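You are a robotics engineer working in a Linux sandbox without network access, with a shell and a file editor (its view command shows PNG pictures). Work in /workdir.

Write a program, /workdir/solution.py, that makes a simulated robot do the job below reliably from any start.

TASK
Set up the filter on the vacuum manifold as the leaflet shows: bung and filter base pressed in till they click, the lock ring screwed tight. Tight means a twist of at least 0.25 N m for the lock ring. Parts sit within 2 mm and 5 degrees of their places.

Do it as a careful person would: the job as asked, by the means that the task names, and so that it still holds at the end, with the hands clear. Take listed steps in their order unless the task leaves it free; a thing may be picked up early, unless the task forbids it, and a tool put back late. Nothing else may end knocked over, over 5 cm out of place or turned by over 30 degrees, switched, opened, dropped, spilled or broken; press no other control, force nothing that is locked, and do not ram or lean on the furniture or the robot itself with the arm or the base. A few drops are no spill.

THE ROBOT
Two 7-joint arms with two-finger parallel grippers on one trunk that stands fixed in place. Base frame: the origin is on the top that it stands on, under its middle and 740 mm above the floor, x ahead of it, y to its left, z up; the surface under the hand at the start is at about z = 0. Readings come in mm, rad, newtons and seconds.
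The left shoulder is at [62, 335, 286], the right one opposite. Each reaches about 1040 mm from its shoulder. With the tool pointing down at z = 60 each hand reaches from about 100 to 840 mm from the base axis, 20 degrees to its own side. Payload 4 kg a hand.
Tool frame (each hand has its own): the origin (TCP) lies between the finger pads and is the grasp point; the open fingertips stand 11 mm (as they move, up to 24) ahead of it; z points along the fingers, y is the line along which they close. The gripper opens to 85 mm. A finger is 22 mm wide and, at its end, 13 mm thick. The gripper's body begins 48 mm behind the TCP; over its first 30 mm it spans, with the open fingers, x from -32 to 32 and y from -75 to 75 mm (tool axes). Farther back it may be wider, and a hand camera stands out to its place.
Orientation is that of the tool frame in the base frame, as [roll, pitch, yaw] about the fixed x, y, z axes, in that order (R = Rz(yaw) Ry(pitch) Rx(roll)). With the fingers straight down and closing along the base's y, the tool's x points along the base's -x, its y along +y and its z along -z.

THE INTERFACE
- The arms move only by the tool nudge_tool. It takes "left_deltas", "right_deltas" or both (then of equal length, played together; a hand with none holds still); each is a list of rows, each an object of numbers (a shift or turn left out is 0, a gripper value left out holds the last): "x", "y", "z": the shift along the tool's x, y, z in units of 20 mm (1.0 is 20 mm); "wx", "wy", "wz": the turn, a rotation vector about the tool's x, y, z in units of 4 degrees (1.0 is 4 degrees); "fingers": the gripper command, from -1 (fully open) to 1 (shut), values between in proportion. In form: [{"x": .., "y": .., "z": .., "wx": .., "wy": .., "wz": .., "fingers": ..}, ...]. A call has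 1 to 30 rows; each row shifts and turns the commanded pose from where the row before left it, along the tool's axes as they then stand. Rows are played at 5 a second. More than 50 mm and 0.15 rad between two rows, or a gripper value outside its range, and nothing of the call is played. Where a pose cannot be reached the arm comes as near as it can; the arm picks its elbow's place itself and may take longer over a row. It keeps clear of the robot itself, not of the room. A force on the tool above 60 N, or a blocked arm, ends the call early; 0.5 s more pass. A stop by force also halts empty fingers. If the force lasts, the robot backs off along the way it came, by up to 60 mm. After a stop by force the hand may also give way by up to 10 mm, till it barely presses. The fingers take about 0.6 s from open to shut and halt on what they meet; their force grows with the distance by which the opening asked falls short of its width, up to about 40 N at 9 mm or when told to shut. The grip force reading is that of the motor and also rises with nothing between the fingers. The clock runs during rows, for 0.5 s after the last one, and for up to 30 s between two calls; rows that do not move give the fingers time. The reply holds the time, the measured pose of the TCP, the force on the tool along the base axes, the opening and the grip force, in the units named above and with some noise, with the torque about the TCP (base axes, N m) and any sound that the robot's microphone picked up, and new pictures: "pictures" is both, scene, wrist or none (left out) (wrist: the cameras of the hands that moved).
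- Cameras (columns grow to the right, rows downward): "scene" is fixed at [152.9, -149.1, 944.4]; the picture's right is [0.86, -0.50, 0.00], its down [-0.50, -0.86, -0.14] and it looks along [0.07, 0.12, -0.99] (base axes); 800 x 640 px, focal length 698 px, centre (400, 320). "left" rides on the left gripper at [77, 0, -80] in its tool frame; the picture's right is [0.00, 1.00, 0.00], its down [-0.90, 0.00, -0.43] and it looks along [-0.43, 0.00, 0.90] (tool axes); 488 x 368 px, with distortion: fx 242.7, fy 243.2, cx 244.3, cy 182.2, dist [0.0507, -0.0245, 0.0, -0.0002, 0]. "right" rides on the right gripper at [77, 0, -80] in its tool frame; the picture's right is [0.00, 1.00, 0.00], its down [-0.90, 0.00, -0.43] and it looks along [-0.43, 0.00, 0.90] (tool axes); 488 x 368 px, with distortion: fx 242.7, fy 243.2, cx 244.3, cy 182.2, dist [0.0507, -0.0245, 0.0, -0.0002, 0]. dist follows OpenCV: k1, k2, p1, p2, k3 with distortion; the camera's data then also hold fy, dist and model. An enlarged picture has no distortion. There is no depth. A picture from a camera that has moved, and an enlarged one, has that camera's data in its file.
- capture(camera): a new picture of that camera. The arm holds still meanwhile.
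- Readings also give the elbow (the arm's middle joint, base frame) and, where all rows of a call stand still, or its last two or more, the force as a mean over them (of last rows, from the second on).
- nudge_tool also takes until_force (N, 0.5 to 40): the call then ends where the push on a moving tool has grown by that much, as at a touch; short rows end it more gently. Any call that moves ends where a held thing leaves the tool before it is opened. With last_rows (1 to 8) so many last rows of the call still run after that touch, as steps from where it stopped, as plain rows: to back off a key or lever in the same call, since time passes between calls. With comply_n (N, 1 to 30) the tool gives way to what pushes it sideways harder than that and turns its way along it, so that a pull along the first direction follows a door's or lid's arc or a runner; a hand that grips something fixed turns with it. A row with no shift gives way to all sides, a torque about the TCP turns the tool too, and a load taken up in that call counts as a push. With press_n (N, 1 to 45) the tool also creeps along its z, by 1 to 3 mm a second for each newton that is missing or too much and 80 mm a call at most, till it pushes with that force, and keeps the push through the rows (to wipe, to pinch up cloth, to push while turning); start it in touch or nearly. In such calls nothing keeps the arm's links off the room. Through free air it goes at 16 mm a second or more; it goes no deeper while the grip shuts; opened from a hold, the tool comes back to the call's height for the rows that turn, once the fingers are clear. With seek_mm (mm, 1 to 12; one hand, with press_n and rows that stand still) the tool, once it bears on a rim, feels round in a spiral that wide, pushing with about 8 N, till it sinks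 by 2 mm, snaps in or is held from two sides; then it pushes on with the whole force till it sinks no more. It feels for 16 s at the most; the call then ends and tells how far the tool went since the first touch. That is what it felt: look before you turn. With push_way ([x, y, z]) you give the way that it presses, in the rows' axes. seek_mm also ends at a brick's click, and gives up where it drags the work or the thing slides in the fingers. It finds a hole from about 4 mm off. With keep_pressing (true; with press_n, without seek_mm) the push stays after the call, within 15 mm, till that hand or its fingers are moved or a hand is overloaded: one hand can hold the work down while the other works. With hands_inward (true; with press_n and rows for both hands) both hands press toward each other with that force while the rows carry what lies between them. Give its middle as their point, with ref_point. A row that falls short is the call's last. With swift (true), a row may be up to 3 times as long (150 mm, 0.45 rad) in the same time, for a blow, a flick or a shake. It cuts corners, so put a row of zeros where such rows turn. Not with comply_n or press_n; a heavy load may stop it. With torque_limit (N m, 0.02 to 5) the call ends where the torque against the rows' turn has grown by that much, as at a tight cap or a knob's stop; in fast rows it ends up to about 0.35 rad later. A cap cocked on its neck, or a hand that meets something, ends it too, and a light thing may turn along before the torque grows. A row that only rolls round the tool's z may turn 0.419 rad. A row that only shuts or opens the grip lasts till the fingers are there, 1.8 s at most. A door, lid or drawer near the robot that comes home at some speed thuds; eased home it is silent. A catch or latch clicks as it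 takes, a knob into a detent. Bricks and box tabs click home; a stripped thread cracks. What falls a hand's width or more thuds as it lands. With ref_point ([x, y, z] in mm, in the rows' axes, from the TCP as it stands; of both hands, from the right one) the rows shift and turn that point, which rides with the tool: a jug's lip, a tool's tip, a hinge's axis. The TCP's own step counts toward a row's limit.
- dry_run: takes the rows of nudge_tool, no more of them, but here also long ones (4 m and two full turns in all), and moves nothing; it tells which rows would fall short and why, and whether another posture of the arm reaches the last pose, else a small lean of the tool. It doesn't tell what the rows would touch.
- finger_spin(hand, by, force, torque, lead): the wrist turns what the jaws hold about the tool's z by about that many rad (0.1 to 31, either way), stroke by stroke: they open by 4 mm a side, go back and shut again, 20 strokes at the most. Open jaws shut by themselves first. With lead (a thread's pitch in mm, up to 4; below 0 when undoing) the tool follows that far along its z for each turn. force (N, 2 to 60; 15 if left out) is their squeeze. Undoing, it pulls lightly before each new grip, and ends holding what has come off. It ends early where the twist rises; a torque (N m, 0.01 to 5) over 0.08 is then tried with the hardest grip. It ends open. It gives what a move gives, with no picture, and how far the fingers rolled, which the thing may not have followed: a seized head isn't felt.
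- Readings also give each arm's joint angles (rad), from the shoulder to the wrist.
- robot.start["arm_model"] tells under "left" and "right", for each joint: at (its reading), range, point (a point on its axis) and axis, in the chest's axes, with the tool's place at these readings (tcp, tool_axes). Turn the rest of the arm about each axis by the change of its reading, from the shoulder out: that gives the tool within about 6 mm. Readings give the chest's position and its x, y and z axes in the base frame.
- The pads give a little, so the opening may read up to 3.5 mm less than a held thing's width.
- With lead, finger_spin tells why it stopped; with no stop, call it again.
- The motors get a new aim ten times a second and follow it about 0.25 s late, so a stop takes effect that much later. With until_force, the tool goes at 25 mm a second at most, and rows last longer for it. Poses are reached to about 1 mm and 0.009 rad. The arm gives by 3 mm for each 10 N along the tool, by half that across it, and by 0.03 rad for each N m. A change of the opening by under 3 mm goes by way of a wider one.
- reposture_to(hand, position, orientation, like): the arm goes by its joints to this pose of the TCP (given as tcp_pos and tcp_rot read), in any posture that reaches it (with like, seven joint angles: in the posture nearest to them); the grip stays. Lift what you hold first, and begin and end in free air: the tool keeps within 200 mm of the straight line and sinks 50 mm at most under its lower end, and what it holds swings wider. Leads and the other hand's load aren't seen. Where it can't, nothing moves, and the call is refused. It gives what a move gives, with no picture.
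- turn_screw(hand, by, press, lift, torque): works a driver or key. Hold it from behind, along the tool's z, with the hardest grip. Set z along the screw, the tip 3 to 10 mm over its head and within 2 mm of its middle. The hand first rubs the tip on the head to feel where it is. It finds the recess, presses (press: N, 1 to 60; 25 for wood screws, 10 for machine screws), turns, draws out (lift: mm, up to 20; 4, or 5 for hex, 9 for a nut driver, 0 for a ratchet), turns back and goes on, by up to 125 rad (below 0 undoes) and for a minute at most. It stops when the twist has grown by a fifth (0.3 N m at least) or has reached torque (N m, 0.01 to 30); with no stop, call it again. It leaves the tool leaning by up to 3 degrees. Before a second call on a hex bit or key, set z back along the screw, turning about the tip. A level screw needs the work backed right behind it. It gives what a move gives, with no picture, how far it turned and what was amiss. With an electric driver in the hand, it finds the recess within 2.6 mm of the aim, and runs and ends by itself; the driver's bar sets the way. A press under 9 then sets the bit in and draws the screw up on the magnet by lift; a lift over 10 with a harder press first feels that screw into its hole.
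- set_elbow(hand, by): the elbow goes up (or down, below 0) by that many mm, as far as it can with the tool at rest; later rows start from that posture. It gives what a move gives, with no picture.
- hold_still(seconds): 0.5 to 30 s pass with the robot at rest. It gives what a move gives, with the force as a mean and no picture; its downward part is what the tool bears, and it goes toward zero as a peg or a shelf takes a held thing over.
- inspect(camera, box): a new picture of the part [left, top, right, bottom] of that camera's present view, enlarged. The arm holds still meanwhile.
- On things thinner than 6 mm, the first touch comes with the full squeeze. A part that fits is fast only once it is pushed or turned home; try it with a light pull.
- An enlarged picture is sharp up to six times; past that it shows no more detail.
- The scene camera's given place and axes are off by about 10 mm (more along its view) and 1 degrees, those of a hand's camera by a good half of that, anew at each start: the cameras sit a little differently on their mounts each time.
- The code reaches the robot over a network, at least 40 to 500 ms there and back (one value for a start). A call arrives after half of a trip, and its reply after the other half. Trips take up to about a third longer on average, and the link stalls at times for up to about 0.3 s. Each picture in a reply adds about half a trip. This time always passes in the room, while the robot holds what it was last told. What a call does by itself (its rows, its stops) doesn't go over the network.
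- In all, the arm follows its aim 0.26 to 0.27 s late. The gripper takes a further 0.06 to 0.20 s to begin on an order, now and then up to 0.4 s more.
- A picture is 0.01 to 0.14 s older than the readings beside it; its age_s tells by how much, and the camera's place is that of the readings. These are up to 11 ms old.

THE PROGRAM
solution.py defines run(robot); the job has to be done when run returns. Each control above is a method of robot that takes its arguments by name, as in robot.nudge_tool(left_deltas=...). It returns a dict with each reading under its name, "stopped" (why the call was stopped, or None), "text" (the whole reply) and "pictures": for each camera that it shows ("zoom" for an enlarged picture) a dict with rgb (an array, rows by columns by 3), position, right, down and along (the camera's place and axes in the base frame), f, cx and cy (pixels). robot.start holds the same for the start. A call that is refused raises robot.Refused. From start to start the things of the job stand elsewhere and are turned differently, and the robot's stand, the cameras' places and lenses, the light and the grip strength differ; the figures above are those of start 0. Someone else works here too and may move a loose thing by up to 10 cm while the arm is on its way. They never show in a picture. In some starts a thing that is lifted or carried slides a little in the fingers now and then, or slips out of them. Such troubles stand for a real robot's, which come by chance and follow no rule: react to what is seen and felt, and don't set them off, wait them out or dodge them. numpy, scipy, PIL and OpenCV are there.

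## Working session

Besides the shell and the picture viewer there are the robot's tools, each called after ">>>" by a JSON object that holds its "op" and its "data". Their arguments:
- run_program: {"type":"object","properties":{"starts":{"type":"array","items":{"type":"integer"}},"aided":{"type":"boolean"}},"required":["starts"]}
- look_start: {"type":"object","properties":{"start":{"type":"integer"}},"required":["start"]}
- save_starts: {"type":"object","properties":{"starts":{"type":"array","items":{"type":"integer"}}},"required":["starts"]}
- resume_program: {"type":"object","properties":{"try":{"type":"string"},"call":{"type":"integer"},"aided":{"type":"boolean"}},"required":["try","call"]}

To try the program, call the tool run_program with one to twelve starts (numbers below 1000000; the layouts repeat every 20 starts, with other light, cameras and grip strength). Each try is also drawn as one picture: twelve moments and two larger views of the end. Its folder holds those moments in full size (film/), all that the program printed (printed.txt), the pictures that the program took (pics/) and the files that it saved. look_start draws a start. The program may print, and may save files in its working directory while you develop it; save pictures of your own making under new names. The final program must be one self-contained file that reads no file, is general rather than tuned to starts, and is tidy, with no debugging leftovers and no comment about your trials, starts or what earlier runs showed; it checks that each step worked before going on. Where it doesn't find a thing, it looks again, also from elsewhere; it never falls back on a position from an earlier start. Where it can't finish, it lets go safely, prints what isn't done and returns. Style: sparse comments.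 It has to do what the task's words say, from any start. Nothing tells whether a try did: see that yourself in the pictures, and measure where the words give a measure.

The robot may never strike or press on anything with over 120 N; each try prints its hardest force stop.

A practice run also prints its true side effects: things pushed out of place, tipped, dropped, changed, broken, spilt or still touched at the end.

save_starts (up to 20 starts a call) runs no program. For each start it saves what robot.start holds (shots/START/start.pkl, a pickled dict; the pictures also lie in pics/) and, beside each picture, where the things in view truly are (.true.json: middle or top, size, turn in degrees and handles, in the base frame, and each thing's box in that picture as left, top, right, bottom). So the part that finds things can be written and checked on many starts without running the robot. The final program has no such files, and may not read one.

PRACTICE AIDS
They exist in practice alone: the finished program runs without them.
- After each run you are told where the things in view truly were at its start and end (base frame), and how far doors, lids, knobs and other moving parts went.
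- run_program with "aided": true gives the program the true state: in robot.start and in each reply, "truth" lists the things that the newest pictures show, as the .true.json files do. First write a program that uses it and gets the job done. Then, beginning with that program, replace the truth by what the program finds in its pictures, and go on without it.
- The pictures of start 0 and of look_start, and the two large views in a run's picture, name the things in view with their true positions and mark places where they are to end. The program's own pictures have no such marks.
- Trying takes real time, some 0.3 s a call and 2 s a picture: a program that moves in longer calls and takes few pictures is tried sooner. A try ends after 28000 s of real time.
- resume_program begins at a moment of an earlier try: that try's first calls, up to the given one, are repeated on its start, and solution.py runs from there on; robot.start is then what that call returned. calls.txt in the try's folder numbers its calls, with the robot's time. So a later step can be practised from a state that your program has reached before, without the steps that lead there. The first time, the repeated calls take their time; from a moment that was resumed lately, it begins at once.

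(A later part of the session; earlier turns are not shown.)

>>> {"op": "resume_program", "data": {"try": "026_start36", "call": 205, "aided": true}}

```text
start 36: the program ran to its end; ended at 440 s after 53 calls; force stops 0; side effects: mf holder is still touched; picture: runs/028_start36/film.png
truly, at the start (base frame, mm): sintered filter disc middle [312.0, -151.0, 42.0], turned -64.0 degrees; filter funnel middle [344.0, 217.0, 43.0], turned -66.0 degrees; rubber bung middle [208.0, 183.0, 15.0], turned -78.0 degrees; filter base middle [246.0, 10.0, 36.0], turned -27.0 degrees; lock ring middle [428.0, 13.0, 11.0], turned 68.0 degrees; filter parts stand middle [343.0, -136.0, 19.0], turned -64.0 degrees; clear case cover middle [422.0, 465.0, 52.0], turned -90.0 degrees; test vial middle [295.0, 420.0, 31.0], turned -90.0 degrees; filter leaflet middle [588.0, 73.0, 133.0], turned -91.0 degrees; black vial cap middle [235.0, 420.0, 7.0], turned -90.0 degrees; test vial middle [295.0, 490.0, 31.0], turned -90.0 degrees; black vial cap middle [235.0, 490.0, 7.0], turned -90.0 degrees; test vial middle [295.0, 560.0, 31.0], turned -90.0 degrees
truly, at the end (base frame, mm): sintered filter disc middle [350.0, 70.0, 126.0], turned -67.0 degrees; filter funnel middle [350.0, 70.0, 169.0], turned -70.0 degrees; rubber bung middle [350.0, 71.0, 63.0], turned -81.0 degrees; filter base middle [350.0, 71.0, 90.0], turned -30.0 degrees; lock ring middle [350.0, 71.0, 126.0], turned 56.0 degrees; filter parts stand middle [343.0, -136.0, 19.0], turned -64.0 degrees; filter leaflet middle [588.0, 73.0, 133.0], turned -91.0 degrees; test vial middle [295.0, 420.0, 31.0], turned -90.0 degrees; black vial cap middle [235.0, 420.0, 7.0], turned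 -90.0 degrees; clear case cover middle [422.0, 465.0, 52.0], turned -90.0 degrees; test vial middle [295.0, 490.0, 31.0], turned -90.0 degrees; black vial cap middle [235.0, 490.0, 7.0], turned -90.0 degrees
[1.88, 0.09, 2.71] M [0.02, 0.0, 0.0] o 46.4 28.4 []
l    press at [349.4  70.4  92.8] F [2.71, 0.18, 4.9] M [0.03, -0.03, 0.03] o 46.4 28.5 []
l    press at [349.4  70.4  92.8] F [2.5, 1.06, 7.07] M [0.11, -0.04, 0.02] o 46.4 28.7 []
l    press at [349.4  70.4  92.8] F [3.14, 0.78, 9.2] M [0.1, 0.0, 0.01] o 46.4 28.8 []
lift 16
l    up at [350.   70.8 109.1] F [0.0, 0.3, -2.8] M [0.03, 0.04, -0.01] o 46.4 27.9 []
    [('r bung', [350.0, 70.0, 80.0], 0), ('r base', [350.0, 70.0, 107.0], 0)]
l    press at [350.4  70.7  92.7] F [0.85, 0.35, 2.4] M [0.0, -0.04, -0.01] o 46.4 28.8 []
l    press at [350.4  70.7  92.7] F [1.13, 0.62, 4.94] M [0.05, 0.02, -0.03] o 46.4 28.6 []
l    press at [350.4  70.7  92.7] F [1.33, 0.53, 4.7] M [0.03, -0.02, 0.04] o 46.4 28.6 []
l    press at [350.4  70.7  92.7] F [1.31, 0.86, 7.23] M [0.04, -0.03, -0.02] o 46.4 28.6 []
l    press at [350.3  70.8  92.7] F [2.02, -1.36, 8.63] M [0.03, 0.0, 0.02] o 46.4 28.4 []
l    press at [350.3  70.8  92.7] F [2.29, -1.34, 8.85] M [0.06, 0.01, 0.0] o 46.4 28.4 []
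l    press at [350.2  70.8  92.7] F [2.51, 1.18, 11.37] M [0.05, 0.03, 0.01] o 46.4 28.5 []
lift 24
l    up at [350.7  70.3 116.4] F [-0.1, 0.0, -3.1] M [-0.03, 0.01, 0.0] o 46.4 28.6 []
    [('r bung', [350.0, 70.0, 87.0], 0), ('r base', [350.0, 70.0, 114.0], 0)]
l    press at [350.2  71.4  92.8] F [-0.47, -0.24, 2.89] M [-0.03, 0.01, -0.01] o 46.4 28.5 []
l    press at [350.2  71.4  92.8] F [-0.06, 0.2, 4.91] M [0.0, 0.0, -0.01] o 46.4 27.9 []
l    press at [350.2  71.4  92.8] F [-0.22, 0.28, 5.09] M [0.0, -0.02, 0.02] o 46.4 28.2 []
l    press at [350.2  71.4  92.8] F [0.37, 0.53, 7.19] M [0.04, 0.02, 0.01] o 46.4 28.6 []
l    press at [350.2  71.4  92.8] F [0.58, 0.84, 9.65] M [0.02, 0.02, 0.06] o 46.4 28.4 []
lift 34
l    up at [350.3  70.8 126.6] F [-0.3, -0.3, -1.4] M [-0.01, -0.01, -0.02] o 46.4 28.1 []
    [('r bung', [350.0, 70.0, 97.0], 0), ('r base', [350.0, 70.0, 124.0], 0)]
l    press at [350.1  71.4  93.9] F [-0.43, -2.73, 1.14] M [-0.06, 0.01, -0.03] o 46.4 28.0 []
l    press at [350.2  71.5  92.8] F [0.79, -2.39, 2.48] M [-0.03, 0.0, 0.02] o 46.4 28.2 []
l    press at [350.2  71.5  92.8] F [0.41, 0.18, 5.2] M [0.04, -0.03, -0.01] o 46.4 28.7 []
l    press at [350.2  71.5  92.8] F [0.74, 0.05, 4.87] M [0.04, 0.03, 0.01] o 46.4 28.6 []
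l    press at [350.2  71.5  92.8] F [1.18, 0.33, 6.99] M [0.04, -0.04, 0.01] o 46.4 28.3 []
l    press at [350.2  71.5  92.8] F [0.96, 0.73, 9.18] M [0.07, -0.02, 0.01] o 46.4 28.7 []
```

```bash
cd /workdir; R=$(ls -d runs/* | tail -1); cat $R/printed.txt | cut -c1-160 | head -24
```

```text
lift 10
l    up at [350.8  70.5 101.6] F [0.0, -0.4, -2.0] M [0.01, -0.02, 0.0] o 46.4 28.9 []
    [('r bung', [350.0, 70.0, 72.0], 0), ('r base', [350.0, 70.0, 99.0], 0)]
l    press at [349.4  70.3  92.8] F [1.88, 0.09, 2.71] M [0.02, 0.0, 0.0] o 46.4 28.4 []
l    press at [349.4  70.4  92.8] F [2.71, 0.18, 4.9] M [0.03, -0.03, 0.03] o 46.4 28.5 []
l    press at [349.4  70.4  92.8] F [2.5, 1.06, 7.07] M [0.11, -0.04, 0.02] o 46.4 28.7 []
l    press at [349.4  70.4  92.8] F [3.14, 0.78, 9.2] M [0.1, 0.0, 0.01] o 46.4 28.8 []
lift 16
l    up at [350.   70.8 109.1] F [0.0, 0.3, -2.8] M [0.03, 0.04, -0.01] o 46.4 27.9 []
    [('r bung', [350.0, 70.0, 80.0], 0), ('r base', [350.0, 70.0, 107.0], 0)]
l    press at [350.4  70.7  92.7] F [0.85, 0.35, 2.4] M [0.0, -0.04, -0.01] o 46.4 28.8 []
l    press at [350.4  70.7  92.7] F [1.13, 0.62, 4.94] M [0.05, 0.02, -0.03] o 46.4 28.6 []
l    press at [350.4  70.7  92.7] F [1.33, 0.53, 4.7] M [0.03, -0.02, 0.04] o 46.4 28.6 []
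l    press at [350.4  70.7  92.7] F [1.31, 0.86, 7.23] M [0.04, -0.03, -0.02] o 46.4 28.6 []
l    press at [350.3  70.8  92.7] F [2.02, -1.36, 8.63] M [0.03, 0.0, 0.02] o 46.4 28.4 []
l    press at [350.3  70.8  92.7] F [2.29, -1.34, 8.85] M [0.06, 0.01, 0.0] o 46.4 28.4 []
l    press at [350.2  70.8  92.7] F [2.51, 1.18, 11.37] M [0.05, 0.03, 0.01] o 46.4 28.5 []
lift 24
l    up at [350.7  70.3 116.4] F [-0.1, 0.0, -3.1] M [-0.03, 0.01, 0.0] o 46.4 28.6 []
    [('r bung', [350.0, 70.0, 87.0], 0), ('r base', [350.0, 70.0, 114.0], 0)]
l    press at [350.2  71.4  92.8] F [-0.47, -0.24, 2.89] M [-0.03, 0.01, -0.01] o 46.4 28.5 []
l    press at [350.2  71.4  92.8] F [-0.06, 0.2, 4.91] M [0.0, 0.0, -0.01] o 46.4 27.9 []
l    press at [350.2  71.4  92.8] F [-0.22, 0.28, 5.09] M [0.0, -0.02, 0.02] o 46.4 28.2 []
l    press at [350.2  71.4  92.8] F [0.37, 0.53, 7.19] M [0.04, 0.02, 0.01] o 46.4 28.6 []
```

```bash
cd /workdir; ls; ls runs | tail -40; wc -l *.py; cat x0.py x1.py x2.py e1.py
```

```text
e1.py
meas.py
mont.py
pics
runs
shots
solution.py
start0
t2.py
t3.py
t4.py
t_kin.py
tmp
x0.py
x1.py
x2.py
002_start1
003_start16
004_start16
005_start16
006_start16
007_start16
008_start16
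009_start16
010_start16
011_start16
012_start16
013_start16
014_start16
015_start36
016_start36
017_start36
018_start36
019_start36
020_start36
021_start36
022_start36
023_start36
024_start36
025_start36
026_start36
027_start36
028_start36
   13 e1.py
   17 meas.py
   13 mont.py
  164 solution.py
   20 t2.py
   33 t3.py
   25 t4.py
   26 t_kin.py
   39 x0.py
   52 x1.py
   60 x2.py
  462 total
import numpy as np, json, pickle
from scipy.spatial.transform import Rotation as Rot
from PIL import Image
np.set_printoptions(precision=2, suppress=True, linewidth=160)
DOWN=np.diag([-1.,1,-1])
def tool(az=0, tilt=0):
    # az: heading of the fingers (deg); tilt from straight down, camera on the upper side for tilt>0
    return Rot.from_euler('z',az,degrees=True).as_matrix()@Rot.from_euler('y',-tilt,degrees=True).as_matrix()@Rot.from_euler('z',180,degrees=True).as_matrix()@DOWN
class B:
    def __init__(s,robot): s.r=robot; s.st=robot.start
    def pose(s,h): return np.array(s.st[h+'_tcp_pos']), Rot.from_euler('xyz',s.st[h+'_tcp_rot']).as_matrix()
    def rows(s,p,R,p1,R1,step=35,ang=.12):
        w=Rot.from_matrix(R.T@R1).as_rotvec(); n=int(max(1,np.ceil(np.linalg.norm(p1-p)/step),np.ceil(np.linalg.norm(w)/ang)))
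        out=[]
        for k in range(n):
            Rk=R@Rot.from_rotvec(w*k/n).as_matrix(); d=Rk.T@(p1-p)/n/20; ww=np.degrees(w/n)/4
            out.append(dict(x=d[0],y=d[1],z=d[2],wx=ww[0],wy=ww[1],wz=ww[2]))
        return [{k:float(v) for k,v in r.items()} for r in out]
    def go(s,h,p1,R1=None,step=35,fingers=None,quiet=False,**kw):
        p,R=s.pose(h); p1=np.array(p1,float); R1=R if R1 is None else R1
        rows=s.rows(p,R,p1,R1,step)
        if fingers is not None: rows[0]['fingers']=fingers
        for i in range(0,len(rows),30):
            s.st=s.r.nudge_tool(**{h+'_deltas':rows[i:i+30]},**kw)
            if s.st['stopped']: break
        p,R=s.pose(h)
        if not quiet: print(h,'go',p1,'err',p-p1,np.degrees(Rot.from_matrix(R@R1.T).as_rotvec()),'F',s.st[h+'_force'],'q',s.st[h+'_joint angles'],s.st['stopped'],s.extra())
    def extra(s):
        return [l for l in s.st['text'].split('\n') if not l.startswith(('time','left_','right_','chest','left joints','right joints'))]
    def grip(s,h,f):
        s.st=s.r.nudge_tool(**{h+'_deltas':[{'fingers':f}]}); print('grip',f,s.st[h+'_opening'],s.st[h+'_grasp_force'],s.st[h+'_force'],s.extra())
    def zoom(s,h,X,size):
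        p,R=s.pose(h)
        if h=='scene': pass
        c=p+R@[77,0,-80]; A=R@np.array([[0,1,0],[-.903,0,-.43],[-.43,0,.903]]).T
        v=A.T@(np.array(X)-c); u=242.7*v[:2]/v[2]+[244.3,182.2]; hw=max(40.7,242.7*size/2/v[2]); hh=hw*.75
        r=s.r.inspect(camera=h,box=[int(max(0,u[0]-hw)),int(max(0,u[1]-hh)),int(min(488,u[0]+hw)),int(min(368,u[1]+hh))]); return r['pictures']['zoom']
def truth(st,name):
    return [t for t in st['truth'] if t['name']==name][0]
UP=np.array([0,0,1.])
def spin(axis, angle):
    x, y, z = axis
    K = np.array([[0, -z, y], [z, 0, -x], [-y, x, 0]])
    return np.eye(3) + np.sin(angle) * K + (1 - np.cos(angle)) * K @ K
def unit(v): return v/np.linalg.norm(v,axis=-1,keepdims=True)
def rotvec(R): return Rot.from_matrix(R).as_rotvec()
def wrap(a): return (a+np.pi)%(2*np.pi)-np.pi
class Chain:
    def __init__(self, model, chest):
        self.q0=np.array(model['at']); self.lo,self.hi=np.array(model['range']).T
        self.P=np.array(model['point'])+chest; self.A=unit(np.array(model['axis']))
        self.tcp=np.array(model['tcp'])+chest; self.Rt=Rot.from_matrix(np.array(model['tool_axes']).T).as_matrix()
        P,A,tcp,R=self.fk(np.zeros(7))
        self.sign=np.round(A[:,2]+A[:,1]); self.S=P[1]; self.upper,self.fore,self.hand=P[3,2]-P[1,2],P[5,2]-P[3,2],tcp[2]-P[5,2]; self.R0=R
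    def fk(self,q):
        R,t=np.eye(3),np.zeros(3); P,A=np.empty((7,3)),np.empty((7,3))
        for i in range(7):
            P[i],A[i]=R@self.P[i]+t,R@self.A[i]
            R=R@spin(self.A[i],q[i]-self.q0[i]); t=P[i]-R@self.P[i]
        return P,A,R@self.tcp+t,R@self.Rt
    def step(self,q,p,R,n=2):
        for _ in range(n):
            P,A,p0,R0=self.fk(q); J=np.vstack([np.cross(A,p0-P).T/1000,A.T])
            q=q+J.T@np.linalg.solve(J@J.T+1e-6*np.eye(6),np.r_[(p-p0)/1000,rotvec(R@R0.T)])
        return q
    def postures(self,p,R):
        W=p-self.hand*R[:,2]; d=np.linalg.norm(W-self.S); a,b=self.upper,self.fore
        c=(d*d-a*a-b*b)/(2*a*b)
        if abs(c)>=1: return []
        e=(W-self.S)/d; u=unit(UP-e*e[2]); v=np.cross(e,u); k=(d*d+a*a-b*b)/(2*d); out=[]
        for phi in np.radians(np.arange(-80,81,10)):
            E=self.S+k*e+np.sqrt(a*a-k*k)*(np.cos(phi)*u+np.sin(phi)*v)
            z=(E-self.S)/a; y=unit(np.cross(z,W-E)); R3=np.column_stack([np.cross(y,z),y,z])
            Rw=(R3@spin((0,1,0),np.arccos(c))).T@R@self.R0.T
            zyz=lambda M,s:[np.arctan2(s*M[1,2],s*M[0,2]),s*np.arccos(np.clip(M[2,2],-1,1)),np.arctan2(s*M[2,1],-s*M[2,0])]
            for s in (1,-1):
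                for t in (1,-1):
                    q=np.r_[zyz(R3,s),np.arccos(c),zyz(Rw,t)]*self.sign
                    if self.margin(q)>0: out.append(q)
        return out
    def margin(self,q): return min((q-self.lo).min(),(self.hi-q).min())
def repo(b,h,p,R):
    ch=Chain(b.r.start['arm_model'][h],np.array(b.r.start['chest position'])); q0=np.array(b.st[h+'_joint angles']); p=np.array(p,float)
    qs=[ch.step(q,p,R,3) for q in ch.postures(p,R)]; qs=[q for q in qs if ch.margin(q)>.05]
    qs.sort(key=lambda q:-ch.fk(q)[0][3,2]/100+.3*np.linalg.norm(q-q0)-3*min(ch.margin(q),.3))
    for q in qs[:4]:
        try:
            t=b.st['time']; b.st=b.r.reposture_to(hand=h,position=p.tolist(),orientation=Rot.from_matrix(R).as_euler('xyz').tolist(),like=q.tolist())
            print('repo',h,p,'dt',round(b.st['time']-t,1),'err',b.pose(h)[0]-p,'q',q,'dq',np.array(b.st[h+'_joint angles'])-q,b.extra()); return True
        except b.r.Refused as e: print('refused',e)
    print('no posture',h,p,len(qs)); return False
class C(B):
    def __init__(s,robot):
        B.__init__(s,robot); s.cmd={h:s.pose(h) for h in('left','right')}
    def play(s,h,poses,fingers=None,**kw):
        p,R=s.cmd[h]; rows=[]
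        for p1,R1 in poses:
            d=R.T@(p1-p)/20; w=np.degrees(rotvec(R.T@R1))/4; rows.append(dict(zip(('x','y','z','wx','wy','wz'),map(float,np.r_[d,w])))); p,R=p1,R1
        if fingers is not None: rows[0]['fingers']=fingers
        for i in range(0,len(rows),30):
            s.st=s.r.nudge_tool(**{h+'_deltas':rows[i:i+30]},**kw)
            if s.st['stopped']: break
        s.cmd[h]=(p,R)
        if s.st['stopped'] or 'press_n' in kw or 'comply_n' in kw: s.cmd[h]=s.pose(h)
    def go(s,h,p1,R1=None,step=35,quiet=True,ang=.12,**kw):
        p,R=s.cmd[h]; p1=np.array(p1,float); R1=R if R1 is None else R1; w=rotvec(R.T@R1)
        n=int(max(1,np.ceil(np.linalg.norm(p1-p)/step),np.ceil(np.linalg.norm(w)/ang)))
        s.play(h,[(p+(p1-p)*k/n,R@Rot.from_rotvec(w*k/n).as_matrix()) for k in range(1,n+1)],**kw)
        if not quiet or s.extra(): s.log(h,p1)
    def log(s,h,tag=''):
        print(h[0],tag,'at',s.pose(h)[0],'F',s.st[h+'_force'],'M',s.st[h+'_moment'],'o',s.st[h+'_opening'],[('STOP' if 'as was asked' in e else e[:170]) for e in s.extra()])
    def repo(s,h,p,R):
        if repo(s,h,p,R): s.cmd[h]=(np.array(p,float),R)
    def pick(s,h,X,z,R,opening):
        s.go(h,[X[0],X[1],260],R,fingers=1-2*opening/85); s.go(h,[X[0],X[1],z+30],R); s.go(h,[X[0],X[1],z],R,step=10); s.grip(h,1); s.go(h,[X[0],X[1],260],R)
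    def creep(s,h,z1,fmax,step=1):
        p,R=s.cmd[h]
        for z in np.arange(p[2]-step,z1-.01,-step):
            s.go(h,[p[0],p[1],z]); 
            if not s.extra(): print('   z',round(z,1),s.pose(h)[0],s.st[h+'_force'])
            if s.st[h+'_force'][2]>fmax or 'click' in s.st['text']: break
    def tr(s,cam='scene'):
        r=s.r.capture(camera=cam); print([(t['name'],t['centre'],t['tilt'],t['foot_top_z'],t['yaw']) for t in r['truth'] if 'leaflet' not in t['name'] and 'stand' not in t['name'] and any(w in t['name'] for w in('filter','bung','lock'))])
P=np.array([349.9,69.9])
def ramp(b,h,d,n,turn=0,stop='heard',show=1):
    for k in range(n):
        p,R=b.cmd[h]; b.play(h,[(p+d,spin((0,0,1),np.radians(turn))@R)]*1+[(p+d,spin((0,0,1),np.radians(turn))@R)]*3)
        if b.extra() or k%show==0: b.log(h,k)
        if stop in b.st['text']: return True
def press(b,h,n=14):
    for k in range(n):
        p,R=b.cmd[h]; b.play(h,[(p+[0,0,-.7],R)]*3)
        if 'heard' in b.st['text']: b.log(h,'  press')
        if b.st[h+'_force'][2]>6: break
    p,R=b.cmd[h]; b.go(h,[p[0],p[1],b.pose(h)[0][2]]); b.log(h,'  pressed')
def zs(b,h):
    r=b.r.capture(camera=h); print('   ',[(t['name'][-6:],t['centre'],t['tilt'],t['foot_top_z'],t['yaw']) for t in r['truth'] if t['name'] in('filter base','rubber bung','lock ring','filter funnel','sintered filter disc')])
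def lg(s,h,tag=''):
    print(h[0],tag,'at',s.pose(h)[0],'F',s.st.get(h+'_mean force',s.st[h+'_force']),'M',s.st[h+'_moment'],'o',s.st[h+'_opening'],s.st[h+'_grasp_force'],[('STOP' if 'as was asked' in e else e[:170]) for e in s.extra() if 'joints allow' not in e])
C.log=lg
def ex(s): return [l for l in s.st['text'].split('\n') if not l.startswith(('time','left_','right_','chest','left joints','right joints'))]
C.extra=ex
op=lambda w:1-2*w/85
def side(az,tilt,z,back=8):
    a=np.radians(az); return np.array([P[0]-back*np.cos(a),P[1]-back*np.sin(a),z]),tool(az,tilt)
def arc(b,h,a0,a1,tilt,z0,z1,step=5,**kw):
    n=int(np.ceil(abs(a1-a0)/step)); b.play(h,[side(a0+(a1-a0)*k/n,tilt,z0+(z1-z0)*k/n) for k in range(1,n+1)],**kw)
def sync(b,h,k=.5):
    p,R=b.cmd[h]; p1,R1=b.pose(h); b.cmd[h]=(p+k*(p1-p),Rot.from_rotvec(k*rotvec(R1@R.T)).as_matrix()@R)
def side(az,tilt,z,back=0):
    a=np.radians(az); return np.array([P[0]-back*np.cos(a),P[1]-back*np.sin(a),z]),tool(az,tilt)
def hear(b): return [l for l in b.st['text'].split('\n') if l.startswith('heard')]
def tosnap(b,h,step=.7,n=24,f=9):
    for k in range(n):
        p,R=b.cmd[h]; b.play(h,[(p+[0,0,-step],R)]*3)
        if hear(b) or b.st[h+'_mean force'][2]>1: b.log(h,'   press')
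        if hear(b) or b.st[h+'_mean force'][2]>f: break
def zs(b,h):
    r=b.r.capture(camera=h); print('   ',[(t['name'][-6:],t['centre'],t['tilt']) for t in r['truth'] if t['name'] in('filter base','rubber bung')])
def run(robot):
    b=C(robot); h='right'; g='left'; b.cmd[g]=side(-95,78,93)
    for up in (10,16,24,34):
        print('lift',up)
        b.go(g,*side(-95,78,93+up),step=3); b.log(g,'   up'); zs(b,g); b.go(g,*side(-95,78,96),step=2); tosnap(b,g)
```

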